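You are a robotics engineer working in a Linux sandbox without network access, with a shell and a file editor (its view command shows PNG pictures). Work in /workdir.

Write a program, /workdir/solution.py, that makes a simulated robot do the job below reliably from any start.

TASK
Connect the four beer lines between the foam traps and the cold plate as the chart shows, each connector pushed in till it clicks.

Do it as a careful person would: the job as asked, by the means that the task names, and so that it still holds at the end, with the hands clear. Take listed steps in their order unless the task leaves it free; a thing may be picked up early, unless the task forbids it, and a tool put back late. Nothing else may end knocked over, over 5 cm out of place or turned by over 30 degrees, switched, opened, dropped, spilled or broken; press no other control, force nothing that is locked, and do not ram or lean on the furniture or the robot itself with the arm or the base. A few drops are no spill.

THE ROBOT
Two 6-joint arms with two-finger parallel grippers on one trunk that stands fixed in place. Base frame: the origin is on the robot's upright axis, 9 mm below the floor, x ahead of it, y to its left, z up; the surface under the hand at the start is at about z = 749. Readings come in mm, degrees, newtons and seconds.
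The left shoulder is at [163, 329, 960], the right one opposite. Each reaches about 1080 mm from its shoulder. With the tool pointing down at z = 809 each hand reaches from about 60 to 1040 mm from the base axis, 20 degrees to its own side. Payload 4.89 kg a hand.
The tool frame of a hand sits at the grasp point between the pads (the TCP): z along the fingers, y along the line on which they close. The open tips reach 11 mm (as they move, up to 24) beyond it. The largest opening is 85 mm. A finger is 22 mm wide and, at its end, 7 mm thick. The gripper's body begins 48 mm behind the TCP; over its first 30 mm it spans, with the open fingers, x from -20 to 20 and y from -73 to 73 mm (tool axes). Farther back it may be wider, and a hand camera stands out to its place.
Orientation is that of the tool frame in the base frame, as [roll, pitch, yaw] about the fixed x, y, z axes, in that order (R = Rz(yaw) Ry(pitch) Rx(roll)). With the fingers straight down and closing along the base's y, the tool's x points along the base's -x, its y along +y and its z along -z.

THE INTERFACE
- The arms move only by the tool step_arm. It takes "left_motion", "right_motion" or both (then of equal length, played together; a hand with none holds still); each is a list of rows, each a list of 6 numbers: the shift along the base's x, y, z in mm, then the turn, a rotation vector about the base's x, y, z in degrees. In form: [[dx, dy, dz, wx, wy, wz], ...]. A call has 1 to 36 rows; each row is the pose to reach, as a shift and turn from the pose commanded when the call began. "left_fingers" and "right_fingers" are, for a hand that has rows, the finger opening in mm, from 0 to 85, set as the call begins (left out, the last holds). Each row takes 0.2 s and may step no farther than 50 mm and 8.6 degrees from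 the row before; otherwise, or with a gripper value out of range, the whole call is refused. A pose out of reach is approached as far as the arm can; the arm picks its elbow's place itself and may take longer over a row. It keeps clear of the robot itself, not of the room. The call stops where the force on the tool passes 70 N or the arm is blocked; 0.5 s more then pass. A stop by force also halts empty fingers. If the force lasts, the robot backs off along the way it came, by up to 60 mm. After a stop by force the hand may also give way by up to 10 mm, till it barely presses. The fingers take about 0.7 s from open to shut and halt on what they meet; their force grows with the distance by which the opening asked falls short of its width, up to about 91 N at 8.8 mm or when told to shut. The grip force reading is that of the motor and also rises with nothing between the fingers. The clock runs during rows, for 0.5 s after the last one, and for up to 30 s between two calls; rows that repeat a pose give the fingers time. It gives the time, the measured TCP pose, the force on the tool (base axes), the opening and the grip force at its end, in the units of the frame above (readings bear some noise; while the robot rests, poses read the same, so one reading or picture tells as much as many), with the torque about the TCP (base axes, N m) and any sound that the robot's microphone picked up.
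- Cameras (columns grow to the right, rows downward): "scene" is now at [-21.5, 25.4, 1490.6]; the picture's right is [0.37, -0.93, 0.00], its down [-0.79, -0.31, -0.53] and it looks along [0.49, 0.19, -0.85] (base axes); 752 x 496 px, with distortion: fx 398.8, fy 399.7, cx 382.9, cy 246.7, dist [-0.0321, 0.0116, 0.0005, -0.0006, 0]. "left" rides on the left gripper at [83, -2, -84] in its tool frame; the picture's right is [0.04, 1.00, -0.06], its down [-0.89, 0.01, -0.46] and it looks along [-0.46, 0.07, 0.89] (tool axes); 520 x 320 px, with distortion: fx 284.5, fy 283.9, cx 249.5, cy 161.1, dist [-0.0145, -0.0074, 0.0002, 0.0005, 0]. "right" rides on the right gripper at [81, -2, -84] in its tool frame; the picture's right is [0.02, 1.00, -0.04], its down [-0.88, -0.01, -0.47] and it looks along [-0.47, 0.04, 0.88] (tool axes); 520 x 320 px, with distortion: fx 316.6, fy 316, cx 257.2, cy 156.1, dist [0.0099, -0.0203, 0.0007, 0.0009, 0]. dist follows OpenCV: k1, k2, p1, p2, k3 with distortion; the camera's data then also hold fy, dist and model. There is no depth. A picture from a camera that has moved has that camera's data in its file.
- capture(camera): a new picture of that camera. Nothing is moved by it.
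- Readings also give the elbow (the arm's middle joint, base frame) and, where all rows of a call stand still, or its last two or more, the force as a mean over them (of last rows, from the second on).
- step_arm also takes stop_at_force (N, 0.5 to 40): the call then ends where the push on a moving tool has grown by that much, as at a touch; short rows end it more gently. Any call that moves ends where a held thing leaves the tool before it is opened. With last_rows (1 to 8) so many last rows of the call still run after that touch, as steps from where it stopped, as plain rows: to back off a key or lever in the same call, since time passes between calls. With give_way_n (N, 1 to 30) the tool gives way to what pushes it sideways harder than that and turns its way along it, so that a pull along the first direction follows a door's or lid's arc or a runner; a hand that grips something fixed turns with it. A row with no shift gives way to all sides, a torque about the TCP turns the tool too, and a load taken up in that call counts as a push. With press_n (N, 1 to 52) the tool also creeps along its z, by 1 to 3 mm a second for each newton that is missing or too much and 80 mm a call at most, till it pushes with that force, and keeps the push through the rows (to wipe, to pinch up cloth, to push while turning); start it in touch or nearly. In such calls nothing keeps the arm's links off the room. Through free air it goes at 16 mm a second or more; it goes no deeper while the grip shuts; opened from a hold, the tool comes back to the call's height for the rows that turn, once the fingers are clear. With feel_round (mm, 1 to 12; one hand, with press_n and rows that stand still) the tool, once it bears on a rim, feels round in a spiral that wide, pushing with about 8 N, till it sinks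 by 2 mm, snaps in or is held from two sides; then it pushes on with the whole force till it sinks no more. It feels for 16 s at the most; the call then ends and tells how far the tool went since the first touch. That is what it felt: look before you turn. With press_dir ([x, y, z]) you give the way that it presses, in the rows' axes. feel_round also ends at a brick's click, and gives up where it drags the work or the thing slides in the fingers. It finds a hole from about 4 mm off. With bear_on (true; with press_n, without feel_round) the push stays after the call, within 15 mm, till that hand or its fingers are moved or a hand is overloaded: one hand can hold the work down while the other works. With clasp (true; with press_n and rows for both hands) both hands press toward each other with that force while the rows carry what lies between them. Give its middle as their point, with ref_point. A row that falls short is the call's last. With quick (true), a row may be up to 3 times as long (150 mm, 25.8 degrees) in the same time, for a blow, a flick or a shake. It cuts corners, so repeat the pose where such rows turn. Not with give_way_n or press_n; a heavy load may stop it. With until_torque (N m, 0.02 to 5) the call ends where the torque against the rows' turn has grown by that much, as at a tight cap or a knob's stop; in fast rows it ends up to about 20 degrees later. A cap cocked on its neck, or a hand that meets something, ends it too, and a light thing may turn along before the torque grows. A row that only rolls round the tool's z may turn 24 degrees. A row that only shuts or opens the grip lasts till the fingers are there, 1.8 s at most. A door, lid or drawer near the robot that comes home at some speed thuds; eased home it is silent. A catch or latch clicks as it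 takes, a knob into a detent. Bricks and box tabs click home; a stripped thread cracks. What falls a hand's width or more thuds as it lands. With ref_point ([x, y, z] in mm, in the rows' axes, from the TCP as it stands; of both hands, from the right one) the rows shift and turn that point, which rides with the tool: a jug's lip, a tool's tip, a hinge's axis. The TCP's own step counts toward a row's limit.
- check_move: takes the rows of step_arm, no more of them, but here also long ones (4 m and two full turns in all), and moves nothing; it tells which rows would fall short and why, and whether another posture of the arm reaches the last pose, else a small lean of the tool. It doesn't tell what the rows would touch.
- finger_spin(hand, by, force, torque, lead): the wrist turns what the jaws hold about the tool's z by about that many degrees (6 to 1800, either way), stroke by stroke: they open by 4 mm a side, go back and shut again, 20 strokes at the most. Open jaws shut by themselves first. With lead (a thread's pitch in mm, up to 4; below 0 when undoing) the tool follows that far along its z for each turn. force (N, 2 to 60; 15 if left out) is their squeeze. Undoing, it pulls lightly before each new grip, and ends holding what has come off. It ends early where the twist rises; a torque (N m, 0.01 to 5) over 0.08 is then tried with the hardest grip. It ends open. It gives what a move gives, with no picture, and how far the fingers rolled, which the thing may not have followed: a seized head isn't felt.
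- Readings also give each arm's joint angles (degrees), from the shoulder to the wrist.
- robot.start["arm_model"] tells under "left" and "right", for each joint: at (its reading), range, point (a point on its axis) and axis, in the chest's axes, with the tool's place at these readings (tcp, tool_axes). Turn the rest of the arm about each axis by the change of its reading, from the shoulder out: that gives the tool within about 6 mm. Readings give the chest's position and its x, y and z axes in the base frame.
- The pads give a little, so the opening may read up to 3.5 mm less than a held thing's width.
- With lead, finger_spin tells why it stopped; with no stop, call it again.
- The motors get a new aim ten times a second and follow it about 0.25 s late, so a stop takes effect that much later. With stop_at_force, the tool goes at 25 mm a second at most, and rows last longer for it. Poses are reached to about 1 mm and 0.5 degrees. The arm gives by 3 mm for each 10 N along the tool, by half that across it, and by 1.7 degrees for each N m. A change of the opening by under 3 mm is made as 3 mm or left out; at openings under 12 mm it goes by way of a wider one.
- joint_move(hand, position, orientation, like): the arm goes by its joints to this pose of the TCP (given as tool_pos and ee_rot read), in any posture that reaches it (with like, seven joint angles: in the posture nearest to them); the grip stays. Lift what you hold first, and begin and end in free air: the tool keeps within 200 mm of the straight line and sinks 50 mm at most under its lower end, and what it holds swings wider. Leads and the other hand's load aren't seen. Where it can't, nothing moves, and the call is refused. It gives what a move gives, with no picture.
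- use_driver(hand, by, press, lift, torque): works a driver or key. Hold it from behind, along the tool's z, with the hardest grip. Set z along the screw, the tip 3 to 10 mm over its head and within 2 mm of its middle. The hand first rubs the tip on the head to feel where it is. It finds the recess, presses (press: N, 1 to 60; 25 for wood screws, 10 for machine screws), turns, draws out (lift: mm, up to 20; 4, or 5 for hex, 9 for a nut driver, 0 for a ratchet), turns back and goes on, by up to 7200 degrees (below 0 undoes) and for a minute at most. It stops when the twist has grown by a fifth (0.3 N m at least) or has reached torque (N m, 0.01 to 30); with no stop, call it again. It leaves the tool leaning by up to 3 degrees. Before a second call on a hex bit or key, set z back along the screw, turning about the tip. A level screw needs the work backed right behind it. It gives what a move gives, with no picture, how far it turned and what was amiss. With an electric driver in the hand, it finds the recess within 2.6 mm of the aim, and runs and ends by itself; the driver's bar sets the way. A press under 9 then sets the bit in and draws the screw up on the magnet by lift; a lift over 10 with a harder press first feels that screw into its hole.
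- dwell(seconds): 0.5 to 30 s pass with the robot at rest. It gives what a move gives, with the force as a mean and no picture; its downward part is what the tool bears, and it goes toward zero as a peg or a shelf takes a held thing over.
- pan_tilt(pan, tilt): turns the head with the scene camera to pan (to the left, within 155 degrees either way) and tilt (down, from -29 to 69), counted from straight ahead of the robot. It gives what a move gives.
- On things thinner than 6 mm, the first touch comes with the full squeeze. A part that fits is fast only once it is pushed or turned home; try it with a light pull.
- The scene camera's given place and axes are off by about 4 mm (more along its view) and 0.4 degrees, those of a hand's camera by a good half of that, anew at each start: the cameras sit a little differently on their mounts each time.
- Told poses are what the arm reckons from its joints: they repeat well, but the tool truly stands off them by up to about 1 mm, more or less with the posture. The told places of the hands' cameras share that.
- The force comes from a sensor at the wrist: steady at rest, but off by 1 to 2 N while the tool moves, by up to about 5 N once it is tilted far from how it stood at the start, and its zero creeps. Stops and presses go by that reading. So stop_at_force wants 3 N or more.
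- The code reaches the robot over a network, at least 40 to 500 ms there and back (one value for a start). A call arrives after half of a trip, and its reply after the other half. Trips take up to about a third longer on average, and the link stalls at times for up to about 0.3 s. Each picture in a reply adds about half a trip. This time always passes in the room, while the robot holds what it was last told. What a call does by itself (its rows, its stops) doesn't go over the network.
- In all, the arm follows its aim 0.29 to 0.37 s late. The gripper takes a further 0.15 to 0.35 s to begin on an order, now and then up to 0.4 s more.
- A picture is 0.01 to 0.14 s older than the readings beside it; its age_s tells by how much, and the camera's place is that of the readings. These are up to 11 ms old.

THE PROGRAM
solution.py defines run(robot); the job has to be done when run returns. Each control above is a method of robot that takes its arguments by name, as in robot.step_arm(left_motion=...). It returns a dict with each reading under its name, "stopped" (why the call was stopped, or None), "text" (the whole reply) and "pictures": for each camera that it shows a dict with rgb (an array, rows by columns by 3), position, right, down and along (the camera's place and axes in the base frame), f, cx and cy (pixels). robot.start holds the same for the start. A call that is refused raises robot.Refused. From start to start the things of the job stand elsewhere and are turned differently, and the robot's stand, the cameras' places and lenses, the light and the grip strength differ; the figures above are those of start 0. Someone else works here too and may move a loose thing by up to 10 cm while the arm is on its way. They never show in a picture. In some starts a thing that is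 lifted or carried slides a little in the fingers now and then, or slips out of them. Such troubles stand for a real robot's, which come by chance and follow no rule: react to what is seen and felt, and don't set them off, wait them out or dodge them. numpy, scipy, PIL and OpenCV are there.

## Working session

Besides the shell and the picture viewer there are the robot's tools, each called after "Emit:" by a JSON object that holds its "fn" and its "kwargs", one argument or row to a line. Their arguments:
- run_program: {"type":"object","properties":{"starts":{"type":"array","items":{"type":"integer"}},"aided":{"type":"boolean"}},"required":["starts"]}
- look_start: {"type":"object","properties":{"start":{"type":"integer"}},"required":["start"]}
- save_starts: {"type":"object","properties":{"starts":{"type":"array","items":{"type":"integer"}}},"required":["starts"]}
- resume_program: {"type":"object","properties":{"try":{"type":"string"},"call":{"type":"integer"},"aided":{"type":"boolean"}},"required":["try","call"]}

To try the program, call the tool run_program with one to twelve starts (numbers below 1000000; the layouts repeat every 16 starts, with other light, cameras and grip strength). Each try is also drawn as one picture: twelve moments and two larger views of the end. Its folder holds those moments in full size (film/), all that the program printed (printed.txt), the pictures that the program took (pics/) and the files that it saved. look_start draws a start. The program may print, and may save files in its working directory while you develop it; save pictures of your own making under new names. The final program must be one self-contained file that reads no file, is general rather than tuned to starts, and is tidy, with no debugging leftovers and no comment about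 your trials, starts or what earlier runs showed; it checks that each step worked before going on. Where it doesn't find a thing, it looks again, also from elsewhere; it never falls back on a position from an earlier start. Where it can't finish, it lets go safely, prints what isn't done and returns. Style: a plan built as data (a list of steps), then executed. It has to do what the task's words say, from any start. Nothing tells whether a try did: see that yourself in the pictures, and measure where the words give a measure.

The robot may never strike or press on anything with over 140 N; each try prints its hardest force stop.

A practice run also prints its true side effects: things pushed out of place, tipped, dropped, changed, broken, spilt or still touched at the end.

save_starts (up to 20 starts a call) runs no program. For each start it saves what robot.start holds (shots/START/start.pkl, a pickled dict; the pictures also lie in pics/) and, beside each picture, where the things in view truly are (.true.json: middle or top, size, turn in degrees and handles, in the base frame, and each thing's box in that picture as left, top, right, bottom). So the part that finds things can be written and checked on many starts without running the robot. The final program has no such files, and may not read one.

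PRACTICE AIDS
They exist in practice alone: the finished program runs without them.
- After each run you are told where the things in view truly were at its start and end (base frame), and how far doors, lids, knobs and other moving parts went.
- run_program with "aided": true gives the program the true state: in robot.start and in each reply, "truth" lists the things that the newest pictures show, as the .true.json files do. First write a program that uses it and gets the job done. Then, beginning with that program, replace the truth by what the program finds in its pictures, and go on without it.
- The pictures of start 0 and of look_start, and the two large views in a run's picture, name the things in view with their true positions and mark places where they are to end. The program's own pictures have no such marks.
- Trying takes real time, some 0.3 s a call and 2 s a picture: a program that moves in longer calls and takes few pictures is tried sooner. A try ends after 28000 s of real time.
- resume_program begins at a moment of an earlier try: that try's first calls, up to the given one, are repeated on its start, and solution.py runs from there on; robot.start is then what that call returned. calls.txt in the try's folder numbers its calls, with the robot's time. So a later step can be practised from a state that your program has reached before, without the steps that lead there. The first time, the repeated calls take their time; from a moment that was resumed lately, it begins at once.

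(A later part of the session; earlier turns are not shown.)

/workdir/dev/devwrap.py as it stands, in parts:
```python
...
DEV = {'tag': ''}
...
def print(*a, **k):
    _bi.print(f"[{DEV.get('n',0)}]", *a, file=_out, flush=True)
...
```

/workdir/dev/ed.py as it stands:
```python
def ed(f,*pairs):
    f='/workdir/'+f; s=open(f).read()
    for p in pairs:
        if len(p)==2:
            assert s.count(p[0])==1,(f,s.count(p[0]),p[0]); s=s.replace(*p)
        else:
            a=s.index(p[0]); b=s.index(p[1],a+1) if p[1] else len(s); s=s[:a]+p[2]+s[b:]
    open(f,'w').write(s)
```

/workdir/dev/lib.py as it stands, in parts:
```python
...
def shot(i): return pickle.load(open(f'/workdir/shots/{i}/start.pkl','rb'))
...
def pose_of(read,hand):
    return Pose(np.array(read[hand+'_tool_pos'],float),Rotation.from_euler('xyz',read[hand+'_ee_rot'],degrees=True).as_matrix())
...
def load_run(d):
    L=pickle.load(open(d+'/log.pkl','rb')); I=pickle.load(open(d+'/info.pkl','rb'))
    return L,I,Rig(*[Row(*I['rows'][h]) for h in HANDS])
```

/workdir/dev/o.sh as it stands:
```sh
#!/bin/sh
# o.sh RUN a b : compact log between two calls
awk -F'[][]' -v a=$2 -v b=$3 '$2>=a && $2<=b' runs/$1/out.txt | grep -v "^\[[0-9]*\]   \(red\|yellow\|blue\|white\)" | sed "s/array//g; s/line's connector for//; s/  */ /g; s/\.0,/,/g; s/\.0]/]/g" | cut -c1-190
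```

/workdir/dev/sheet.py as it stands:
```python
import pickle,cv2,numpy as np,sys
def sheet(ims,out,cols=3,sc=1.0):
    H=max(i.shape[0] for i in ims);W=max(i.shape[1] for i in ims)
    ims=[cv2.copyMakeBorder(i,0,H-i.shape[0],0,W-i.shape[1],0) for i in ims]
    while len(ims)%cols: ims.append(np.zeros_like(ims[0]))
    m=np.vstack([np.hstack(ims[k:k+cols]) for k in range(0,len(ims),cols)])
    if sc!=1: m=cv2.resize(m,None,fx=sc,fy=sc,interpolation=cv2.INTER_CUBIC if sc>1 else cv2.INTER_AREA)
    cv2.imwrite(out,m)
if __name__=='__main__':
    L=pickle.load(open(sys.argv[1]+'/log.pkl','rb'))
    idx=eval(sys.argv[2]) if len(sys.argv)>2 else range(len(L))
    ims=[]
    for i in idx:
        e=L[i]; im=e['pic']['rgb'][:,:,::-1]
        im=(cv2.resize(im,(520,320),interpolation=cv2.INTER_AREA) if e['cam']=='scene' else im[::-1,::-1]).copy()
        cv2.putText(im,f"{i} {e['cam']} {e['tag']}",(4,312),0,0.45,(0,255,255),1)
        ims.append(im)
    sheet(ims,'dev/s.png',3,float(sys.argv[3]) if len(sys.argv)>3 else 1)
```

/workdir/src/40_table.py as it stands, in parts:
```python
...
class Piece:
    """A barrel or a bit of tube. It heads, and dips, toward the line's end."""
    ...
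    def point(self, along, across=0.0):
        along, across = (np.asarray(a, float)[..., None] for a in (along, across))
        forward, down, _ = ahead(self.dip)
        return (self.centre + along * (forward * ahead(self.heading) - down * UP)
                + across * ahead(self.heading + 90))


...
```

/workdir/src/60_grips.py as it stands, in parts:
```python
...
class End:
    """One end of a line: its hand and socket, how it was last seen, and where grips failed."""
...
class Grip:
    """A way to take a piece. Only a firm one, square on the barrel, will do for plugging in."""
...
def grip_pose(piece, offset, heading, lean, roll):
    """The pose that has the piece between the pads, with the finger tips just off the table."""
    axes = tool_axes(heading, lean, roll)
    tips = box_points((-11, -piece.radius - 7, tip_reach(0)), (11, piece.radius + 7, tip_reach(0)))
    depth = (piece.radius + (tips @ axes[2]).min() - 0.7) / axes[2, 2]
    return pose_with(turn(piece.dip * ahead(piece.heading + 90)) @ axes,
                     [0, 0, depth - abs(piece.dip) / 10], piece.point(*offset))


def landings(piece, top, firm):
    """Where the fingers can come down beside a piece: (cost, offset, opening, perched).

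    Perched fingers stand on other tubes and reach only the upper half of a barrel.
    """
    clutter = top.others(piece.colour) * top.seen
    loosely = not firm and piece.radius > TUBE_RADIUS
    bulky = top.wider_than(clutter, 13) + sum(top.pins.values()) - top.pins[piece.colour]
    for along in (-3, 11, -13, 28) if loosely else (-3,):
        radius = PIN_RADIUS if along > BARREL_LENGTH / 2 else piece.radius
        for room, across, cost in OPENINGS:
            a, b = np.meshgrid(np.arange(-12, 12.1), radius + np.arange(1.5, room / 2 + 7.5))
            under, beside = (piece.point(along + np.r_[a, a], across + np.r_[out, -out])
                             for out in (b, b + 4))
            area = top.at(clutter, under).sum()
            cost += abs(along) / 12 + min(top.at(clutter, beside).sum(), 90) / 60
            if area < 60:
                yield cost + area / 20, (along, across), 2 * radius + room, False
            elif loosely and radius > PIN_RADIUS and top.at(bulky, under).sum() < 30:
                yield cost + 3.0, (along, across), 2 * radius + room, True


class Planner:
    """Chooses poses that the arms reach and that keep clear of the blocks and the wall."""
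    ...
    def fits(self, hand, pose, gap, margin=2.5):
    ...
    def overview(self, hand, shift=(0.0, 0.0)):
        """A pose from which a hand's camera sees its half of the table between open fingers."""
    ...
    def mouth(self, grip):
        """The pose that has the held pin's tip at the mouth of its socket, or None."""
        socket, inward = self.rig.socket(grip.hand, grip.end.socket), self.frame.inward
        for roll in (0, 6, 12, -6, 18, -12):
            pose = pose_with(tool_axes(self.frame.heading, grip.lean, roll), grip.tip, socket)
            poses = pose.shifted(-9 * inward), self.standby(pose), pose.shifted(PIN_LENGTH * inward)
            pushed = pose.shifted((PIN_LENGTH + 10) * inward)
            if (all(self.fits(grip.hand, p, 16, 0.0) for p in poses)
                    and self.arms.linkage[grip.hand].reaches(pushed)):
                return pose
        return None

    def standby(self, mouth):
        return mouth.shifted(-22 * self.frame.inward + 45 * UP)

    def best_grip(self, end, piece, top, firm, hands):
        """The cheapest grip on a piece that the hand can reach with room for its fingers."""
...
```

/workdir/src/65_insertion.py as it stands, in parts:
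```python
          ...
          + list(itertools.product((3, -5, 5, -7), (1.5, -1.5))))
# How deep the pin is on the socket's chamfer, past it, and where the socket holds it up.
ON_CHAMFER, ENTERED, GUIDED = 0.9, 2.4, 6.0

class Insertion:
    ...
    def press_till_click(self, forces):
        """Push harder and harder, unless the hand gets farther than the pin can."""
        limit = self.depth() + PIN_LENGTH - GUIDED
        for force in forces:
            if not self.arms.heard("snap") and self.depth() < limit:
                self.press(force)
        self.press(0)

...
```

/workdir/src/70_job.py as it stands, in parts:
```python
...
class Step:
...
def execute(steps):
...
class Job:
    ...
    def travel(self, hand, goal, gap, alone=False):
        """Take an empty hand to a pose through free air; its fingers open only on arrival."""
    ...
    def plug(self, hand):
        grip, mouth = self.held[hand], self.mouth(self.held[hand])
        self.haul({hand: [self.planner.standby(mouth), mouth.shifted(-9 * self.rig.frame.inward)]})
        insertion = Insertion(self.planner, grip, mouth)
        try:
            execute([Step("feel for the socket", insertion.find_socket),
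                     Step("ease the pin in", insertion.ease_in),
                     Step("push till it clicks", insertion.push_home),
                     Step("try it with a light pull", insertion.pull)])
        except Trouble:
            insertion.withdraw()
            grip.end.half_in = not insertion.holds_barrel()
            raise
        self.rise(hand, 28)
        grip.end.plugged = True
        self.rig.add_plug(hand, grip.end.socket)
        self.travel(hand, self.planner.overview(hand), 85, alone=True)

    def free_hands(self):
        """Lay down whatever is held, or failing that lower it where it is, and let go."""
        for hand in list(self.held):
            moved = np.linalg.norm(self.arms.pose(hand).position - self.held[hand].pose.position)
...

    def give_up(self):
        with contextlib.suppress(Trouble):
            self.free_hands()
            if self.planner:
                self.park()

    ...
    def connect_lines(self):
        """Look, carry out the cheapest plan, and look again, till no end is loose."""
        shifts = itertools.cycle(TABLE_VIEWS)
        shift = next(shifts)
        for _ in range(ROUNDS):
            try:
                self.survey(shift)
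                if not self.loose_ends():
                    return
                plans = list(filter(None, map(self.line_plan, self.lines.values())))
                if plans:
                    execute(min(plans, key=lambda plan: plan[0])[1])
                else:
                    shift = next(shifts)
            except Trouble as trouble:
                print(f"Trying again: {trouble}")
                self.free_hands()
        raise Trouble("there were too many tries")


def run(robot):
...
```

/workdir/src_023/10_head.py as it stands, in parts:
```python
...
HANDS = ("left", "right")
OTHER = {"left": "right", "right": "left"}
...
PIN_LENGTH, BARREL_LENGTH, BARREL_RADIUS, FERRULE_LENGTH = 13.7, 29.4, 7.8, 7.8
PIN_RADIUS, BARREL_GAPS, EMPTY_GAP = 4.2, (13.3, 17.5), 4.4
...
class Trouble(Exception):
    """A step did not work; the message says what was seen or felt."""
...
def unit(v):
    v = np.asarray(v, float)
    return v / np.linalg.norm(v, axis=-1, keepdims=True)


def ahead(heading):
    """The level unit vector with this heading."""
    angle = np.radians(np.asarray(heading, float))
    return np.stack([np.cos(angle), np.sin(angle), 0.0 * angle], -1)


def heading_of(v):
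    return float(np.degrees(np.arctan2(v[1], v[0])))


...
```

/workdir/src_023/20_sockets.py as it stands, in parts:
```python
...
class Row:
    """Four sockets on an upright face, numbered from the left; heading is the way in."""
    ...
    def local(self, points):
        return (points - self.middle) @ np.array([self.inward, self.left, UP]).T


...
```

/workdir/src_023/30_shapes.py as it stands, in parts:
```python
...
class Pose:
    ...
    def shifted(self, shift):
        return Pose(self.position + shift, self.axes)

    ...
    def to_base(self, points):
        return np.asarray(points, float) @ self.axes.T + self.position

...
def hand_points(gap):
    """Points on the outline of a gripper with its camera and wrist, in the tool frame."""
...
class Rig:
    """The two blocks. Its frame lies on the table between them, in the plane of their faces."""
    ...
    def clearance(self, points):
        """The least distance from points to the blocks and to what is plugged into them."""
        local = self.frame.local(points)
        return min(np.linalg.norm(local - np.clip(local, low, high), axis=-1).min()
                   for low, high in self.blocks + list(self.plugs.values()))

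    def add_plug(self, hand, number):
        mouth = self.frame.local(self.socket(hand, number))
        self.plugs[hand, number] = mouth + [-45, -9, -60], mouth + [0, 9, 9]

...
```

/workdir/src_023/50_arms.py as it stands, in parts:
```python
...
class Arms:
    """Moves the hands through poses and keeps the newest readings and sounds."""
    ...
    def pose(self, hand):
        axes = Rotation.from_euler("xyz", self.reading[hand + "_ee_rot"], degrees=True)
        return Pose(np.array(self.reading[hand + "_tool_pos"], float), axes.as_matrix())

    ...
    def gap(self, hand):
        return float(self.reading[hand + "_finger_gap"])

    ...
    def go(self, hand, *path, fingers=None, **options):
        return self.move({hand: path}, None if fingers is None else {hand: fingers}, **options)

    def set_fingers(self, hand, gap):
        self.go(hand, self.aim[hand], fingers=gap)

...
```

```bash
cd /workdir && PYTHONPATH=dev:$PYTHONPATH python3 - <<'E'
from lib import *
for d in ['runs/032_start104','runs/032_start40']:
    L,I,rig=load_run(d)
    for c in I['calls']:
        s=c['read'].get('stopped')
        if s and 'limit' in s: print(d,c['n'],c['stack'][:5],s[:90],c['read']['left_ft_force'],c['read']['right_ft_force'],rig.frame.local(c['read']['left_tool_pos']),c['read']['left_ee_rot'])
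E
dev/o.sh 032_start40 0 1100 | grep -E "STEP (take|lay|push home)|Trying|raised|Stopped" | cut -c1-130 | head -70; grep -h -B3 raised runs/032*/out.txt | grep -E "close|raised" | sed 's/array//g; s/close.*) \[(/ [(/' | cut -c1-120
```

```text
runs/032_start104 283 ['shift', 'press', 'press_till_click', 'push_home', 'execute'] stopped in row 4 (left hand): the force on the tool passed its limit at 91 N (the readings [0.4, 4.9, -12.8] [-0.3, 1.0, 0.8] [-18.5 199.6  53.3] [161.8, 16.9, 174.9]
runs/032_start40 318 ['close_on', 'take', 'execute', 'connect_lines', 'execute'] stopped in row 1 (left hand): the force on the tool passed its limit at 72 N (the readings [-0.2, -0.5, 0.1] [0.1, -0.3, 1.2] [-125.4  221.4   33.9] [174.0, 10.7, -82.8]
runs/032_start40 320 ['travel', 'see_piece', 'look_closely', 'take', 'execute'] stopped in row 13 (left hand): the force on the tool passed its limit at 90 N (the reading [2.2, -2.8, 4.9] [0.0, 0.3, 0.9] [-122.3  221.3   39.6] [174.5, 10.3, -82.6]
runs/032_start40 714 ['set_fingers', 'close_on', 'take', 'execute', 'connect_lines'] stopped in row 1 (left hand): the force on the tool passed its limit at 88 N (the readings [1.5, -2.1, 1.8] [0.5, 0.8, 1.0] [-103.6  255.8   39.7] [174.1, 10.9, -98.3]
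[59] STEP take the red socket 2
[66] STEP lay the red socket 2 in the clear
[78] STEP take the red ALE
[88] Trying again: could not take the red ALE: the fingers stand 0 mm apart, 1 mm above their place
[93] STEP take the red ALE
[100] STEP lay the red ALE in the clear
[112] STEP take the red ALE
[126] Trying again: could not take the red ALE: the fingers stand 21 mm apart, 3 mm above their place
[131] STEP take the blue PORTER
[146] Trying again: could not take the blue PORTER: the fingers stand 21 mm apart, 4 mm above their place
[151] STEP take the red ALE
[165] Trying again: could not take the red ALE: the fingers stand 22 mm apart, 4 mm above their place
[170] STEP take the blue PORTER
[188] STEP take the blue socket 4
[205] STEP push home the blue PORTER
[235] STEP push home the blue socket 4
[266] STEP take the yellow PALE
[274] STEP lay the yellow PALE in the clear
[286] STEP take the yellow PALE
[292] raised [312.3 410. 743.8] 1 True 11.0
[301] Trying again: could not take the yellow PALE: the fingers stand 0 mm apart, 0 mm above their place
[306] STEP take the yellow PALE
[312] raised [313.5 410.7 743.9] 1 True 11.0
[318] STEP take the yellow socket 1
[320] Trying again: could not take the yellow socket 1: the right hand did not arrive (stopped in row 13 (left hand): the force on
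[331] STEP take the yellow socket 1
[340] STEP lay the yellow socket 1 in the clear
[353] STEP take the red ALE
[362] STEP lay the red ALE in the clear
[371] STEP take the red ALE
[381] Trying again: could not take the red ALE: the fingers stand 4 mm apart, 0 mm above their place
[386] STEP take the red ALE
[396] Trying again: could not take the red ALE: the fingers stand 4 mm apart, 0 mm above their place
[401] STEP take the yellow PALE
[407] raised [357. 398.9 743.8] -1 True 11.0
[413] STEP take the yellow socket 1
[430] STEP push home the yellow PALE
[541] STEP push home the yellow socket 1
[579] STEP take the red ALE
[592] Trying again: could not take the red ALE: the fingers stand 4 mm apart, 0 mm above their place
[599] STEP take the white CIDER
[606] STEP lay the white CIDER in the clear
[618] STEP take the white CIDER
[624] raised [321.3 424.4 743.3] 0 True 11.0
[636] Trying again: could not take the white CIDER: the fingers stand 0 mm apart, 0 mm above their place
[641] STEP take the white CIDER
[647] raised [320.9 424.4 744.3] 0 True 11.0
[657] Trying again: could not take the white CIDER: the fingers stand 0 mm apart, 0 mm above their place
[662] STEP take the red ALE
[674] Trying again: could not take the red ALE: the fingers stand 4 mm apart, 0 mm above their place
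[681] STEP take the white CIDER
[689] STEP lay the white CIDER in the clear
[701] STEP take the white CIDER
[707] raised [335.3 448.2 744.2] 0 True 11.0
[718] Trying again: could not take the white CIDER: the fingers stand 0 mm apart, -0 mm above their place
[723] STEP take the white CIDER
[729] raised [332.9 449. 744.6] 0 True 11.0
[739] Trying again: could not take the white CIDER: the fingers stand 0 mm apart, 0 mm above their place
[744] STEP take the red ALE
[753] STEP lay the red ALE in the clear
[768] STEP take the red ALE
[783] Trying again: could not take the red ALE: the fingers stand 3 mm apart, 5 mm above their place
[788] STEP take the white CIDER
[796] STEP lay the white CIDER in the clear
[808] STEP take the white CIDER
[814] raised [358. 446.1 743.6] 0 True 11.0
[820] STEP take the white socket 3
[838] STEP push home the white CIDER
[876] Trying again: could not push home the white CIDER: could not ease the pin in: the barrel slides back between the pads
[894] STEP take the white CIDER from its socket
[289]    [([311.0, 414.0, 739.0], 90), ([404.0, -66.0, 739.0], 90)]
[292]   raised [312.3 410.  743.8] 1 True 11.0
[309]    [([312.0, 415.0, 739.0], 90), ([404.0, -66.0, 739.0], 90)]
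[312]   raised [313.5 410.7 743.9] 1 True 11.0
[404]    [([356.0, 403.0, 739.0], 90), ([344.0, -73.0, 739.0], 90)]
[407]   raised [357.  398.9 743.8] -1 True 11.0
[621]    [([321.0, 429.0, 739.0], 90), ([227.0, -53.0, 739.0], 89)]
[624]   raised [321.3 424.4 743.3] 0 True 11.0
[644]    [([320.0, 429.0, 739.0], 90), ([226.0, -52.0, 739.0], 89)]
[647]   raised [320.9 424.4 744.3] 0 True 11.0
[704]    [([335.0, 453.0, 739.0], 90), ([233.0, -26.0, 739.0], 90)]
[707]   raised [335.3 448.2 744.2] 0 True 11.0
[726]    [([332.0, 454.0, 739.0], 90), ([233.0, -26.0, 739.0], 90)]
[729]   raised [332.9 449.  744.6] 0 True 11.0
[811]    [([358.0, 451.0, 739.0], 90), ([236.0, -25.0, 739.0], 90)]
[814]   raised [358.  446.1 743.6] 0 True 11.0
[63]    [([745.0, 331.0, 739.0], 90), ([551.0, -117.0, 739.0], 90)]
[66]   raised [743.  327.5 743.2] -3 True 11.0
[422]    [([776.0, 314.0, 739.0], 90), ([619.0, -147.0, 739.0], 91)]
[425]   raised [774.7 310.6 742.8] -1 True 11.0
[435]    [([776.0, 314.0, 739.0], 90), ([619.0, -147.0, 739.0], 91)]
[438]   raised [ 619.2 -145.8  742.6] -2 True 11.0
```

```bash
cd /workdir && for d in runs/032*; do echo $d $(grep -E "  side " $d/out.txt | awk '{printf "%s/%s ",$3,$4}'); done; head -8 runs/032_start40/out.txt | grep -v STEP; head -8 runs/032_start56/out.txt | grep -v STEP; dev/o.sh 032_start40 78 190 | grep -E "close|took|STEP take|lay " | sed 's/array//g' | cut -c1-190
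```

```text
runs/032_start104 -0.2/0 1.9/-3 0.3/-1 3.9/12 2.8/0 4.0/0 4.5/8 3.7/1
runs/032_start34 4.0/5 2.9/3 1.6/-3 2.0/-4 1.7/-2 1.4/-1 3.4/1 3.6/0
runs/032_start40 2.6/2 3.5/1 2.9/3 3.0/0 -0.8/-2 5.2/1 5.2/1 5.1/-1 2.3/3 4.7/0 5.6/0 5.5/0 5.9/0 4.9/0 3.1/0 3.6/1 -0.7/-3
runs/032_start45 5.1/-3 4.1/-1 0.3/-2 2.1/-3 1.3/0 1.0/-4 4.4/-1 3.8/0
runs/032_start47 1.6/-1 2.0/0 -0.3/-3 -0.3/-1 1.2/4 0.3/1 2.8/-2 1.1/-1
runs/032_start56 1.3/2 0.9/-2 0.9/-1 2.6/7 1.6/0 2.9/2 4.1/-1 2.2/0
runs/032_start88 -0.5/-1 0.1/2 0.9/-2 -0.5/1 -1.5/-5 4.4/2 2.8/0 3.1/-1 3.0/4
runs/032_start93 3.4/0 3.3/-6 0.4/-6 3.7/3 0.7/-1 2.4/-2 5.0/-1 4.8/-2 4.2/11 1.5/-3
[21] left 7 23 [444.2 315.5 769.7] 1.3 49.75 0.13
[46] right 6 20 [449.1  56.7 770.8] 1.1 48.77 0.11
[53] {'red': [0, 1], 'yellow': [1, 0], 'blue': [2, 3], 'white': [3, 2]}
[24] left 8 20 [442.9 315.3 770.5] 1.1 48.9 0.06
[49] right 6 24 [448.2  55.8 769.6] 0.9 49.12 0.06
[56] {'red': [0, 1], 'yellow': [1, 0], 'blue': [2, 3], 'white': [3, 2]}
[78] STEP take the red ALE
[81] close (([419.3, 405.2, 738.7]), ([-0.3, 0.1, 0. ]), 0, 1.31) (33, 25.6, 5.5) [([418, 407, 739], 90), ([373, -60, 741], 78)]
[85] took 0.6 0.0 [-2.3 -1.3 8.8] [-0.6 -1. 3.2 0.1 -0.4 -0.1]
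[93] STEP take the red ALE
[96] close (([415.9, 369.2, 734.4]), ([0., 0., 0.]), -4, 0.95) (33, 21, 4.1) [([421, 410, 739], 89), ([370, -58, 741], 78)]
[100] took 0.4 4.8 [-0.6 0.1 0.3] [ 0.3 0.5 0.3 -0.3 -0.2 -0. ]
[100] STEP lay the red ALE in the clear
[102] lay [-78.5 196.3 29.3] [-40.6 -8.9 0. 0. 0. 10. ]
[112] STEP take the red ALE
[115] close (([370.2, 402. , 738.7]), ([0.1, 1. , 0. ]), 0, 1.47) (11, 21.6, 1.2) [([369, 403, 740], 87), ([376, -68, 741], 81)]
[123] took 2.8 21.1 [-0.2 -0.3 0.2] [ 0.5 -1.1 4. 0.1 -0.1 0.1]
[131] STEP take the blue PORTER
[134] close (([339.5, 413.1, 738.7]), ([0.3, 1.3, 0. ]), 0, 1.44) (11, 21.6, 1.1) [([338, 414, 739], 90), ([318, -60, 739], 90)]
[143] took 3.8 21.1 [ 0.3 -0.3 0.1] [-0.3 -1.7 4.9 0.1 -0.2 0.3]
[151] STEP take the red ALE
[154] close (([371.7, 402.2, 738.7]), ([0.6, 1. , 0. ]), 0, 1.46) (11, 21.6, 4.1) [([371, 403, 740], 86), ([376, -68, 741], 81)]
[162] took 3.6 22.1 [ 0.1 -0.1 -0.1] [-0.2 -0.2 4.8 -0. 0.1 0. ]
[170] STEP take the blue PORTER
[173] close (([340.2, 413.4, 738.7]), ([0.4, 1.2, 0. ]), 0, 1.44) (11, 25.6, 3.9) [([338, 415, 739], 90), ([319, -60, 739], 90)]
[187] took 0.4 15.6 [ 0.6 0. -0.5] [ 0. -0.2 0.6 0. -0. 0.4]
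[188] STEP take the blue socket 4
```

```bash
cd /workdir && dev/o.sh 032_start40 350 1100 | grep -E "close|took|STEP take|lay |Trying|Stopped|hooked|jolt" | sed 's/array//g' | cut -c1-170 | grep -A2 -E "take the red|hooked|jolt" | grep -v "^--" | head -40;  grep -h "  took" runs/0{18,19,21,32}*/out.txt | awk '$4<9 && $4>0.5 {printf "%s\n",$4}' | sort -n | uniq -c | tr '\n' ' '; dev/o.sh 032_start40 876 1100 | grep -E "STEP (take|lay|push home)|Trying|Stopped| white (left|right)" | cut -c1-130 | head -30
```

```text
[353] STEP take the red ALE
[356] close (([428.5, 389.4, 738.7]), ([-1. , -3.6, 0. ]), -4, 1.14) (33, 22.6, 7.3) [([429, 395, 740], 94), ([402, -75, 742], 102)]
[362] took 0.1 11.2 [-0.5 0. 0.8] [-0.3 0.1 0.1 -0. -0.1 0.3]
[371] STEP take the red ALE
[374] close (([410.5, 260.8, 734.4]), ([0., 0., 0.]), 4, 0.95) (11, 21, 2.3) [([429, 395, 740], 94), ([402, -75, 742], 102)]
[378] took 0.2 4.0 [ 0.3 -0.2 0.8] [-0. 0.1 0.4 0.2 -0.2 0. ]
[381] Trying again: could not take the red ALE: the fingers stand 4 mm apart, 0 mm above their place
[386] STEP take the red ALE
[389] close (([409.3, 245.2, 734.4]), ([-2., -0., 0.]), 0, 0.92) (11, 21, 2.2) [([429, 395, 740], 94), ([402, -75, 742], 102)]
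[393] took 0.4 4.0 [-0.6 0. 0.4] [-0.1 -0.5 0.3 -0.1 -0.3 0.2]
[396] Trying again: could not take the red ALE: the fingers stand 4 mm apart, 0 mm above their place
[401] STEP take the yellow PALE
[404] close (([357.5, 402. , 738.7]), ([0.7, 1.2, 0. ]), 0, 1.42) (11, 29.6, 0.2) [([356, 403, 739], 90), ([344, -73, 739], 90)]
[579] STEP take the red ALE
[584] close (([409.5, 229.3, 734.4]), ([0., 0., 0.]), 0, 0.91) (11, 21, 2.2) [([429, 395, 740], 93), ([402, -75, 742], 102)]
[589] took 0.0 3.6 [ 0.3 -0.5 1.2] [ 0.3 0.3 0. 0.1 -0.2 0.3]
[592] Trying again: could not take the red ALE: the fingers stand 4 mm apart, 0 mm above their place
[599] STEP take the white CIDER
[602] close (([256.9, 418.8, 738.7]), ([1. , 1.7, 0. ]), 2, 1.43) (11, 29.6, 3.1) [([257, 420, 739], 90), ([235, -71, 739], 90)]
[662] STEP take the red ALE
[667] close (([410.2, 213.9, 734.4]), ([-1. , -0.1, 0. ]), 4, 0.94) (11, 21, 2.2) [([430, 395, 740], 93), ([402, -76, 742], 102)]
[671] took 0.4 4.3 [-0.3 -0.5 1.2] [ 0. 0. 0.4 0. 0.1 -0.2]
[674] Trying again: could not take the red ALE: the fingers stand 4 mm apart, 0 mm above their place
[681] STEP take the white CIDER
[684] close (([320.1, 427.6, 738.7]), ([0.8, 0.2, 0. ]), 0, 1.47) (11, 29.6, 1.2) [([319, 429, 739], 90), ([226, -52, 739], 89)]
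[744] STEP take the red ALE
[749] close (([409.1, 181.5, 734.4]), ([ 0.5, -0.1, 0. ]), 0, 0.92) (11, 21, 1.3) [([430, 395, 740], 93), ([402, -76, 742], 102)]
[753] took -0.1 5.2 [ 0.4 -0.4 0.9] [-0.7 0.5 -0.1 0.1 -0.2 -0.1]
[768] STEP take the red ALE
[771] close (([384.4, 265.1, 734.4]), ([-1.2, 5.4, 0. ]), -24, 0.97) (11, 13, 2.0) [([428, 315, 739], 90), ([430, -16, 739], 90)]
[774] close (([383.6, 261.2, 734.4]), ([-0.8, -3.9, 0. ]), 8, 0.91) (11, 14, 2.2) [([428, 315, 739], 90), ([430, -16, 739], 90)]
[783] Trying again: could not take the red ALE: the fingers stand 3 mm apart, 5 mm above their place
[788] STEP take the white CIDER
[791] close (([334.1, 452.4, 738.7]), ([0.8, 0.2, 0. ]), 0, 1.48) (11, 29.6, 1.2) [([334, 454, 739], 90), ([235, -27, 739], 90)]
[906] STEP take the red ALE
[911] close (([395.5, 197.7, 734.4]), ([-0.7, 1.3, 0. ]), -4, 0.91) (11, 21, 0.2) [([428, 243, 739], 90), ([450, -61, 739], 90)]
[915] took 0.4 5.5 [ 0.1 -0.2 1.4] [ 0.1 0.3 0.5 0. -0.1 0.1]
[929] STEP take the red ALE
[932] close (([313.8, 283.7, 734.4]), ([0., 0., 0.]), 4, 0.93) (-11, 17, 2.6) [([370, 336, 739], 90), ([427, 23, 739], 90)]
[938] took 0.4 5.2 [ 0.4 -0.8 1.8] [0.2 0.3 0.4 0.1 0. 0. ]
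      1 3.1       1 3.6       2 4.0       1 4.3       1 4.4       2 4.8       2 4.9       1 5.0      10 5.2       3 5.3       1 5.4       6 5.5       5 5.6       3 5.7       2 5.8       3 7.6       2 8.0 [876] Trying again: could not push home the white CIDER: could not ease the pin in: the barrel slides back between the pads
[894] STEP take the white CIDER from its socket
[898] Trying again: could not take the white CIDER from its socket: the white line's connector for CIDER has slipped; the fingers 
[906] STEP take the red ALE
[915] STEP lay the red ALE in the clear
[929] STEP take the red ALE
[938] STEP lay the red ALE in the clear
[951] STEP take the red ALE
[958] STEP lay the red ALE in the clear
[971] STEP take the red socket 2
[978] STEP lay the red socket 2 in the clear
[990] STEP take the red ALE
[1003] STEP take the red socket 2
[1020] STEP push home the red ALE
[1049] STEP push home the red socket 2
[1099] Stopped: could not connect the lines: there were too many tries. Not connected: the white CIDER, the white line's connector
```

```bash
cd /workdir && sed -n '/^def propped_up/,/^class TopView/p' src/40_table.py && sed -n '/def look_from_aside/,/# handling/p' src/70_job.py; dev/o.sh 032_start40 808 906 | sed 's/array//g' | grep -vE "plan |STEP (feel|ease)" | cut -c1-150 | head -50
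```

```text
def propped_up(first, second):
    """A barrel as two sightings show it to stand off the table, or None if it lies flat."""
    planes = [unit(np.cross(piece.to_camera, ahead(piece.heading))) for piece in (first, second)]
    axis = unit(np.cross(*planes))
    axis *= np.sign(axis @ ahead(first.heading))
    nearer = (second.centre - first.centre) @ planes[1] / (first.to_camera @ planes[1])
    rise = nearer * first.to_camera[2]
    print('  side', round(rise, 1), round(np.degrees(np.arcsin(-axis[2]))), round(wrap(heading_of(axis) - first.heading)))  #DBG
    if not 4.5 < rise < 35:
        return None
    pin_on_table = (rise + BARREL_RADIUS - PIN_RADIUS / 2) / (BARREL_LENGTH / 2 + PIN_LENGTH)
    dip = np.degrees(np.arcsin(np.clip(-axis[2], -0.3, min(pin_on_table, 0.7))))
    return replace(first, centre=first.centre + nearer * first.to_camera,
                   heading=heading_of(axis), dip=dip)


class TopView:
    def look_from_aside(self, grip, top):
        """A bent tube can stand a barrel on its pin. A second view shows it; the grip adapts."""
        hand, above = grip.hand, self.arms.aim[grip.hand]
        for out, back in SIDE_VIEWS:
            pose = above.shifted(SIDE[hand] * out * ahead(grip.piece.heading + 90)).drawn_back(back)
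            if (self.planner.fits(hand, pose, 36, 10.0)
                    and self.planner.hands_apart({**self.arms.aim, hand: pose})):
                self.travel(hand, pose, 36)
                second, _ = self.glimpse(grip)
                print('  aside', out, bool(second))  #DBG
                raised = second and propped_up(grip.piece, second)
                if raised:
                    grip = self.planner.best_grip(grip.end, raised, top, True, [hand]) or grip
                    print('  raised', raised.centre, round(raised.dip), grip.piece is raised, grip.lean)  #DBG
                    if raised.dip - grip.piece.dip > 18:
                        raise Trouble("it stands on its pin, and no grip fits it so")
                self.travel(hand, grip.hover, 36)
                break
        return grip

    # handling
[808] STEP take the white CIDER
[811] close (([358.7, 449. , 738.7]), ([ 0.6, -0.1, 0. ]), 0, 1.46) (11, 29.6, 1.0) [([358, 451, 739], 90), ([236, -25, 739], 90)]
[814] aside -115 True
[814] side 4.9 0 0
[814] raised [358. 446.1 743.6] 0 True 11.0
[820] took -0.4 14.8 [-0.6 -1. 0.5] [-0.5 -0.4 -0.2 -0.1 -0.1 0. ]
[820] STEP take the white socket 3
[823] close (([237.2, -26. , 738.7]), ([ 0. , -4.6, 0. ]), 1, 1.32) (11, 29.6, 0.2) [([358, 450, 739], 90), ([237, -25, 739], 90)]
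[826] aside -90 True
[826] side 3.1 0 0
[833] took 0.3 15.6 [-0.7 -0.1 2.1] [-0.7 0. 0.7 -0.2 -0.1 0.1]
[834] STEP carry the white line to its sockets
[838] STEP push home the white CIDER
[845] push+ 12 -1.8 [-10.7 1.1 3.1] []
[845] push 0 -8 -1.8
[852] push+ 12 0.2 [-12.3 -0.8 1.7] []
[852] push 0 0 0.2
[859] push+ 12 0.4 [-9.9 -0.3 2.7] []
[859] push -2 0 0.4
[866] push+ 12 0.3 [-10.5 -0.3 2.6] []
[866] push 2 0 0.3
[871] push+ 12 3.8 [-0.4 0.3 1. ] ['thud']
[871] push -4 0 3.8
[872] push+ 16 9.0 [-0.4 0. 0.8] ['thud']
[873] push+ 0 9.0 [-0.4 0.1 1. ] ['thud']
[874] caught 0.3
[876] Trying again: could not push home the white CIDER: could not ease the pin in: the barrel slides back between the pads
[881] lay [-165.4 -209.6 27.4] [47.3 -7.2 0. 0. 0. -1.4]
[894] STEP take the white CIDER from its socket
[898] Trying again: could not take the white CIDER from its socket: the white line's connector for CIDER has slipped; the fingers are 0 mm apart
[906] STEP take the red ALE
```

View /workdir/runs/032_start40/film.png

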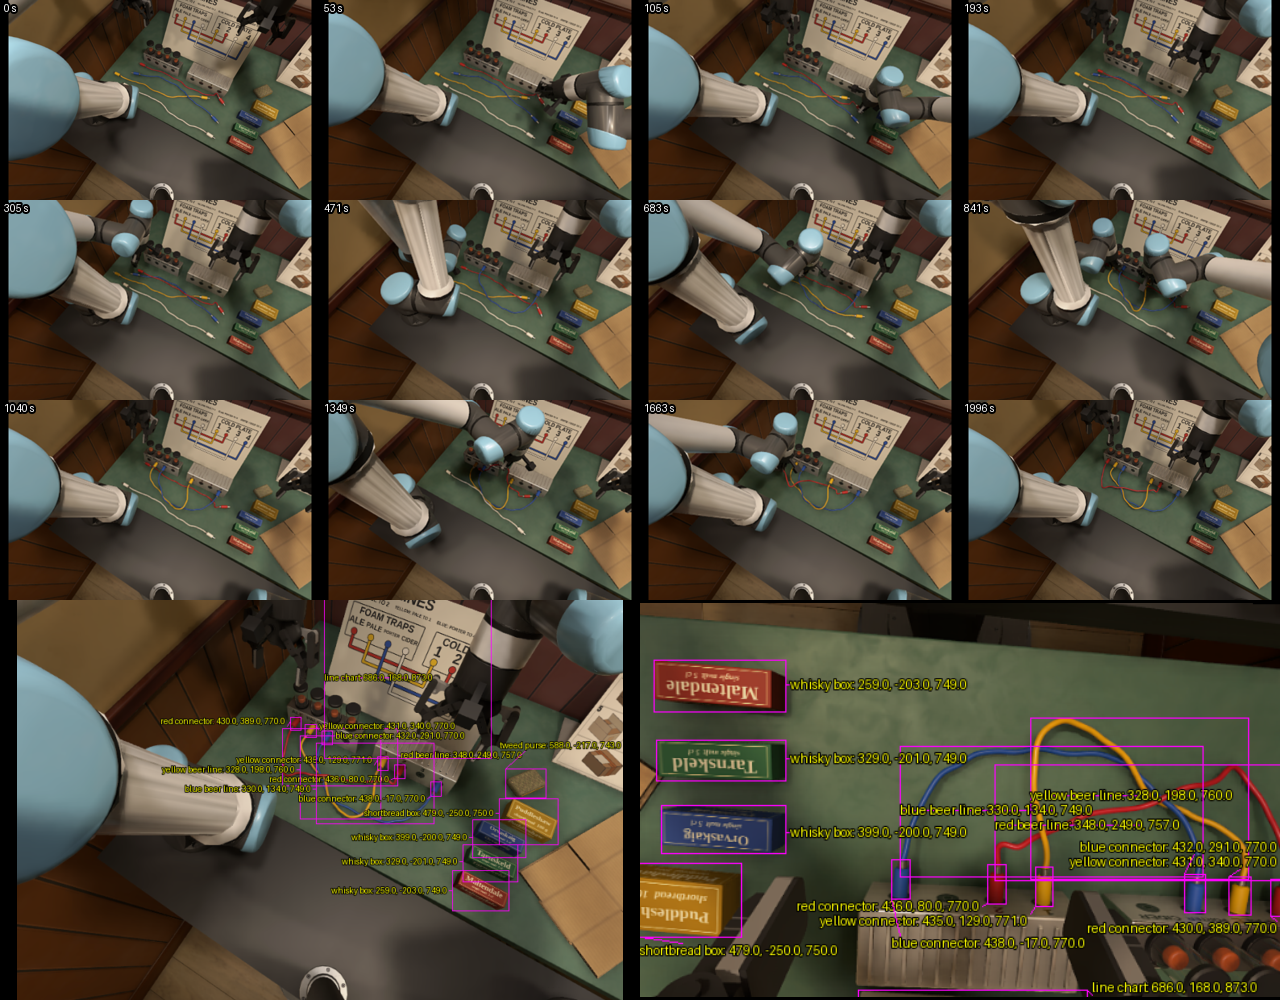

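```bash
cd /workdir && PYTHONPATH=dev:$PYTHONPATH python3 - <<'E'
from ed import ed
ed('src/40_table.py',
('def propped_up','class TopView','''def on_its_pin(first, second):
    """A barrel as two sightings show it to stand on its pin, or None if it lies about level."""
    planes = [np.cross(piece.to_camera, ahead(piece.heading)) for piece in (first, second)]
    axis = unit(np.cross(*planes))
    axis *= np.sign(axis @ ahead(first.heading))
    dip = -np.degrees(np.arcsin(axis[2]))
    rise = PIN_RADIUS - axis[2] * (BARREL_LENGTH / 2 + PIN_LENGTH) - BARREL_RADIUS
    centres = [piece.centre + rise * piece.to_camera / piece.to_camera[2]
               for piece in (first, second)]
    print('  side', round(dip), round(np.linalg.norm(centres[0] - centres[1]), 1))  #DBG
    if not 12 < dip < 50 or np.linalg.norm(centres[0] - centres[1]) > 8:
        return None
    return replace(first, centre=centres[0], heading=heading_of(axis), dip=dip)


'''))
ed('src/60_grips.py',
("depth - abs(piece.dip) / 10]","depth - piece.dip / 8]"),
("if loosely else (-3,):","if loosely else (-3, -6):"),
('''            poses = pose.shifted(-9 * inward), self.standby(pose), pose.shifted(PIN_LENGTH * inward)
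            pushed = pose.shifted((PIN_LENGTH + 10) * inward)
            if (all(self.fits(grip.hand, p, 16, 0.0) for p in poses)
''','''            near, home, pushed = (pose.shifted(depth * inward)
                                  for depth in (-9, PIN_LENGTH + abs(roll) / 4, PIN_LENGTH + 10))
            if (all(self.fits(grip.hand, p, 16, 0.0) for p in (self.standby(pose), near, home))
'''))
ed('src/70_job.py',
('''                raised = second and propped_up''','''                self.travel(hand, grip.hover, 36)''',
'''                tilted = second and on_its_pin(grip.piece, second)
                if tilted:
                    grip = self.planner.best_grip(grip.end, tilted, top, True, [hand]) or grip
                    print('  tilted', tilted.centre, round(tilted.dip), grip.piece is tilted, grip.lean)  #DBG
                    if tilted.dip - grip.piece.dip > 18:
                        raise Trouble("it stands on its pin, and no grip fits it so")
'''),
('''    def give_up(self):''','''    def rescue_plan(self):
        """If one of two held ends has slipped, the other goes in, so the line cannot slide away."""
        kept = [grip for hand, grip in self.held.items() if self.arms.gap(hand) > EMPTY_GAP]
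        if len(self.held) < 2 or len(kept) != 1:
            return []
        return [Step("withdraw the empty hand", self.withdraw, (OTHER[kept[0].hand],)),
                Step(f"carry {kept[0].end} to its socket", self.carry),
                Step(f"push home {kept[0].end}", self.plug, (kept[0].hand,))]

    def give_up(self):'''),
('''        self.rise(hand, 28)
        grip.end.plugged = True
        self.rig.add_plug(hand, grip.end.socket)
        self.travel(hand, self.planner.overview(hand), 85, alone=True)
''','''        self.rise(hand, 28)
        grip.end.plugged = True
        self.rig.add_plug(hand, grip.end.socket)
        self.stand_off(hand)

    def stand_off(self, hand):
        self.travel(hand, self.planner.overview(hand), 85, alone=True)
'''),
('''        return [Step("withdraw the empty hand", self.withdraw, (OTHER[kept[0].hand],)),
''','''        return [Step("open the empty hand", self.rise, (OTHER[kept[0].hand], 28)),
                Step("take it out of the way", self.stand_off, (OTHER[kept[0].hand],)),
'''),
('''                print(f"Trying again: {trouble}")
                self.free_hands()
''','''                print(f"Trying again: {trouble}")
                with contextlib.suppress(Trouble):
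                    execute(self.rescue_plan())
                self.free_hands()
'''))
E
PYTHONPATH=dev:$PYTHONPATH python3 - <<'E'
from lib import *
class R: pass
for d in ['runs/018_start24','runs/032_start40','runs/032_start47','runs/032_start34']:
    L,I,rig=load_run(d)
    r=R(); r.start=shot(0)
    for dz in (-8,0):
      rg=Rig(*[Row(I['rows'][h][0]+[0,0,dz],*I['rows'][h][1:]) for h in HANDS]); rg.add_plug('left',1); P=Planner(Arms(r),rg)
      o=[]
      for al in (-3,-6):
       for lean in (11,13,16,21):
        p=Piece('red',rg.frame.point(-100,200,7.8),rg.frame.heading,1.)
        g=Grip(End('red','left',0),'left',p,True,lean,28,grip_pose(p,(al,0),p.heading,lean,0),0); m=P.mouth(g)
        o.append(m and round(np.degrees(np.arcsin(m.axes[2,1]))))
      print(d,dz,o)
E
grep -h "push 0 -8" runs/0{19,21,32}*/out.txt | awk '{s+=$5; q+=$5*$5; n++} END {print n, s/n, sqrt(q/n-(s/n)^2)}'
```

```text
runs/018_start24 -8 [0, 6, 18, None, 0, 6, 18, None]
runs/018_start24 0 [0, 0, 18, None, 0, 6, 18, None]
runs/032_start40 -8 [0, 0, 18, None, 0, 6, 18, None]
runs/032_start40 0 [0, 0, 18, None, 0, 6, 18, None]
runs/032_start47 -8 [6, 6, 0, 0, 6, 0, 0, 0]
runs/032_start47 0 [6, 6, 0, 0, 6, 0, 0, 0]
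runs/032_start34 -8 [6, 6, 6, 6, 6, 6, 6, 6]
runs/032_start34 0 [6, 6, 6, 6, 6, 6, 6, 6]
255 2.41059 1.21607
```

```bash
cd /workdir && dev/o.sh 032_start104 262 292 | cut -c1-100; PYTHONPATH=dev:$PYTHONPATH python3 - <<'E'
from lib import *
L,I,rig=load_run('runs/032_start104')
for c in I['calls']:
    if 278<=c['n']<=290:
        r=c['read']; p=pose_of(r,'left'); P=p.to_base(hand_points(16)); loc=rig.frame.local(P)
        ds=[np.linalg.norm(loc-np.clip(loc,lo,hi),axis=1) for lo,hi in rig.blocks]
        print(c['n'],np.array(c['kw'].get('left_motion'))[:3],rig.frame.local(r['left_tool_pos']),np.array(r['left_ft_force']),r['left_wrist_torque'],np.array([ds[k].min() for k in (0,2)]))
# least clearance in all insertions
O=[]
for d in glob.glob('runs/021*')+glob.glob('runs/032*'):
    L,I,rig=load_run(d)
    for c in I['calls']:
        if 'pull' in c['stack']:
            h='left' if 'left_motion' in c['kw'] else 'right'; O.append(rig.clearance(pose_of(c['read'],h).to_base(hand_points(16))))
print(np.percentile(O,[0,1,5,25,50]))
E
```

```text
[264] push+ 12 0.3 [-12.4 -2.7 2.6] []
[264] push 0 0 0.3
[271] push+ 12 4.2 [-5.4 0. -0.7] []
[271] push -2 0 4.2
[271] STEP ease the pin in
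[272] push+ 16 5.4 [-10.4 -1.5 3.2] []
[273] push+ 16 6.4 [-11.4 -2.5 5.9] []
[274] push+ 0 6.4 [-1.9 -1.2 1.5] []
[275] caught 5.9
[276] STEP push till it clicks
[277] push+ 24 7.5 [-19.9 -3.3 4.6] []
[278] push+ 32 7.7 [-29.1 -4.1 6.5] []
[279] push+ 40 9.3 [-32.7 -1. 5.1] []
[280] push+ 46 11.2 [-40.2 1.5 -0.6] []
[281] push+ 52 13.4 [-48.1 -2. 3. ] []
[282] push+ 52 14.6 [-49.8 -8.6 4.2] []
[283] push+ 0 17.8 [ 0.4 4.9 -12.8] []
[287] gap 9.2 [ 2. -0.3 -0.6] -22.9
[289] push+ 20 -15.5 [-16.1 -2.2 -0.4] []
[290] push+ 30 -15.3 [-27.3 -1. 4.1] []
[291] push+ 38 -15.4 [-35.1 -1. 0.8] []
[292] push+ 45 -15.2 [-44. -2.2 2.9] []
278 [ 3.7 -0.2  0.5] [-27.6 198.6  54.3] [-29.1  -4.1   6.5] [0.12, 0.46, 0.23] [10.8 16. ]
279 [ 3.3 -0.4  1. ] [-25.9 198.8  53.8] [-32.7  -1.    5.1] [0.18, 0.61, 0.32] [ 9.3 13.6]
280 [4.1 0.  1.2] [-24.2 198.9  53.5] [-40.2   1.5  -0.6] [0.09, 0.18, 0.09] [ 7.3 13. ]
281 [ 3.6  1.9 -2. ] [-22.3 199.2  53.2] [-48.1  -2.    3. ] [0.17, -0.46, -0.21] [ 4.9 12.8]
282 [ 0.9  2.  -2. ] [-21.3 199.2  52.8] [-49.8  -8.6   4.2] [0.28, -0.74, -0.33] [ 3.7 11.6]
283 [-17.    1.3  -2. ] [-18.5 199.6  53.3] [  0.4   4.9 -12.8] [0.1, 0.03, 0.16] [0.3 8.2]
284 [0. 0. 0.] [-18.8 199.8  52.8] [ 1.2 -0.1 -0.8] [0.07, 0.1, 0.07] [0.6 8.5]
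285 [-39.9  -2.3   2.6] [-58.8 198.1  54.9] [ 1.9 -0.4 -0.6] [0.1, 0.21, 0.12] [41.6 49.1]
286 [ 0.3 -0.   0.8] [-58.6 197.9  56.2] [2.1 0.2 0. ] [-0.01, 0.28, 0.1] [41.4 49.2]
287 [0. 0. 0.] [-58.6 197.8  56.2] [ 2.  -0.3 -0.6] [-0.05, 0.3, 0.09] [41.4 49.2]
288 [18.   0.3  0. ] [-52.1 198.2  54.7] [ 1.4 -0.2 -0.9] [0.01, 0.13, 0.08] [35.1 41.7]
289 [ 6.8  0.6 -0.3] [-50.9 198.4  55. ] [-16.1  -2.2  -0.4] [0.11, 0.38, 0.2] [34.1 39.8]
290 [ 4.3 -0.2 -0.3] [-50.6 198.3  55. ] [-27.3  -1.    4.1] [0.18, 0.54, 0.31] [33.9 38.8]
[0.  0.  1.4 2.8 3.6]
```

```bash
cd /workdir && python3 - <<'E'
import glob,re,numpy as np
A=[];B=[]
for f in glob.glob('runs/01[89]*/out.txt')+glob.glob('runs/02*/out.txt')+glob.glob('runs/03*/out.txt'):
    L=open(f).read().split('\n')
    for i,l in enumerate(L):
        if 'STEP push till' in l:
            d0=float([x for x in L[:i] if 'push+' in x][-1].split()[3]); last=d0
            for x in L[i+1:]:
                if 'push+' not in x or x.split()[2]=='0': B.append((round(last-d0,1),last)); break
                if 'snap' in x: A.append((last-d0,last)); break
                last=float(x.split()[3])
A=np.array(A); print(len(A),np.sort(A[:,0])[-10:].round(1),np.sort(A[:,1])[-10:]); print(len(B),B)
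E
```

```text
337 [4.8 4.9 4.9 5.  5.1 5.3 5.3 5.5 5.6 6.4] [12.1 12.1 12.3 12.3 12.3 12.3 12.4 12.4 12.5 13.2]
26 [(1.7, 9.5), (0.0, 7.1), (5.0, 11.7), (2.1, 9.6), (4.0, 10.7), (10.6, 17.5), (3.3, 11.0), (11.2, 18.0), (3.6, 11.1), (7.6, 14.2), (3.0, 10.0), (2.4, 10.4), (1.9, 9.0), (4.3, 11.3), (0.0, 6.1), (0.0, 6.9), (0.9, 7.5), (8.1, 15.0), (10.2, 17.1), (10.5, 17.4), (0.0, 7.5), (0.0, 7.2), (7.7, 15.4), (0.5, 7.5), (9.4, 15.6), (8.2, 14.6)]
```

```bash
cd /workdir && PYTHONPATH=dev:$PYTHONPATH python3 - <<'E'
from ed import ed
ed('src/65_insertion.py',
('''# How deep the pin is on the socket's chamfer, past it, and where the socket holds it up.
ON_CHAMFER, ENTERED, GUIDED = 0.9, 2.4, 6.0''','''# How deep the pin is on the socket's chamfer, past it, where it is held up, and at the catch.
ON_CHAMFER, ENTERED, GUIDED, AT_CATCH = 0.9, 2.4, 6.0, 12.5'''),
("limit = self.depth() + PIN_LENGTH - GUIDED","limit = self.depth() + AT_CATCH - GUIDED"))
E
cat > /tmp/extra.py <<'E'
_plug = Job.plug
def _plug2(self, hand):
    if self.held[hand].end.colour == 'white' and not DEV.get('dropped'):
        DEV['dropped'] = True
        self.arms.set_fingers(hand, 30); self.arms.go(hand, self.arms.aim[hand]); self.arms.set_fingers(hand, 0)
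    _plug(self, hand)
Job.plug = _plug2
E
python3 dev/mkresume.py runs/023_start104 104 runs/021_start72 blue /tmp/extra.py
```

```text
1999 solution.py
```

Emit:
{"fn": "resume_program", "kwargs": {
  "try": "023_start104",
  "call": 260,
  "aided": true
}}

```text
start 104: the program ran to its end; ended at 1338 s after 634 calls; force stops 1, the hardest at 70 N; side effects: none; picture: runs/033_start104/film.png
truly, at the start (base frame, mm): red beer line middle [424.0, 174.0, 736.0]; red connector middle [413.0, 419.0, 739.0], turned 0.0 degrees; red connector middle [422.0, -51.0, 742.0], turned 9.0 degrees; yellow beer line middle [321.0, 258.0, 735.0]; yellow connector middle [317.0, 499.0, 739.0], turned 166.0 degrees; yellow connector middle [395.0, 28.0, 739.0], turned 17.0 degrees; blue beer line middle [368.0, 180.0, 737.0]; blue connector middle [345.0, 416.0, 739.0], turned 18.0 degrees; blue connector middle [303.0, -53.0, 739.0], turned 150.0 degrees; white beer line middle [249.0, 174.0, 735.0]; white connector middle [255.0, 419.0, 739.0], turned -178.0 degrees; white connector middle [236.0, -71.0, 739.0], turned -7.0 degrees; line chart middle [686.0, 169.0, 873.0], turned -90.0 degrees; tweed purse middle [588.0, -217.0, 743.0]; whisky box middle [399.0, -200.0, 749.0], turned -90.0 degrees; shortbread box middle [479.0, -250.0, 750.0], turned -91.0 degrees
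truly, at the end (base frame, mm): red beer line middle [339.0, 234.0, 758.0]; red connector middle [430.0, 389.0, 770.0], turned -87.0 degrees; red connector middle [436.0, 81.0, 770.0], turned 88.0 degrees; yellow beer line middle [314.0, 217.0, 748.0]; yellow connector middle [431.0, 340.0, 770.0], turned 101.0 degrees; yellow connector middle [435.0, 129.0, 770.0], turned 86.0 degrees; blue beer line middle [334.0, 128.0, 758.0]; blue connector middle [431.0, 291.0, 770.0], turned -99.0 degrees; blue connector middle [438.0, -18.0, 770.0], turned -85.0 degrees; white beer line middle [313.0, 145.0, 760.0]; white connector middle [433.0, 242.0, 771.0], turned -93.0 degrees; white connector middle [437.0, 31.0, 770.0], turned -98.0 degrees; whisky box middle [329.0, -201.0, 749.0], turned -87.0 degrees; whisky box middle [399.0, -200.0, 749.0], turned -90.0 degrees; whisky box middle [259.0, -203.0, 749.0], turned -89.0 degrees; shortbread box middle [479.0, -250.0, 750.0], turned -91.0 degrees
```

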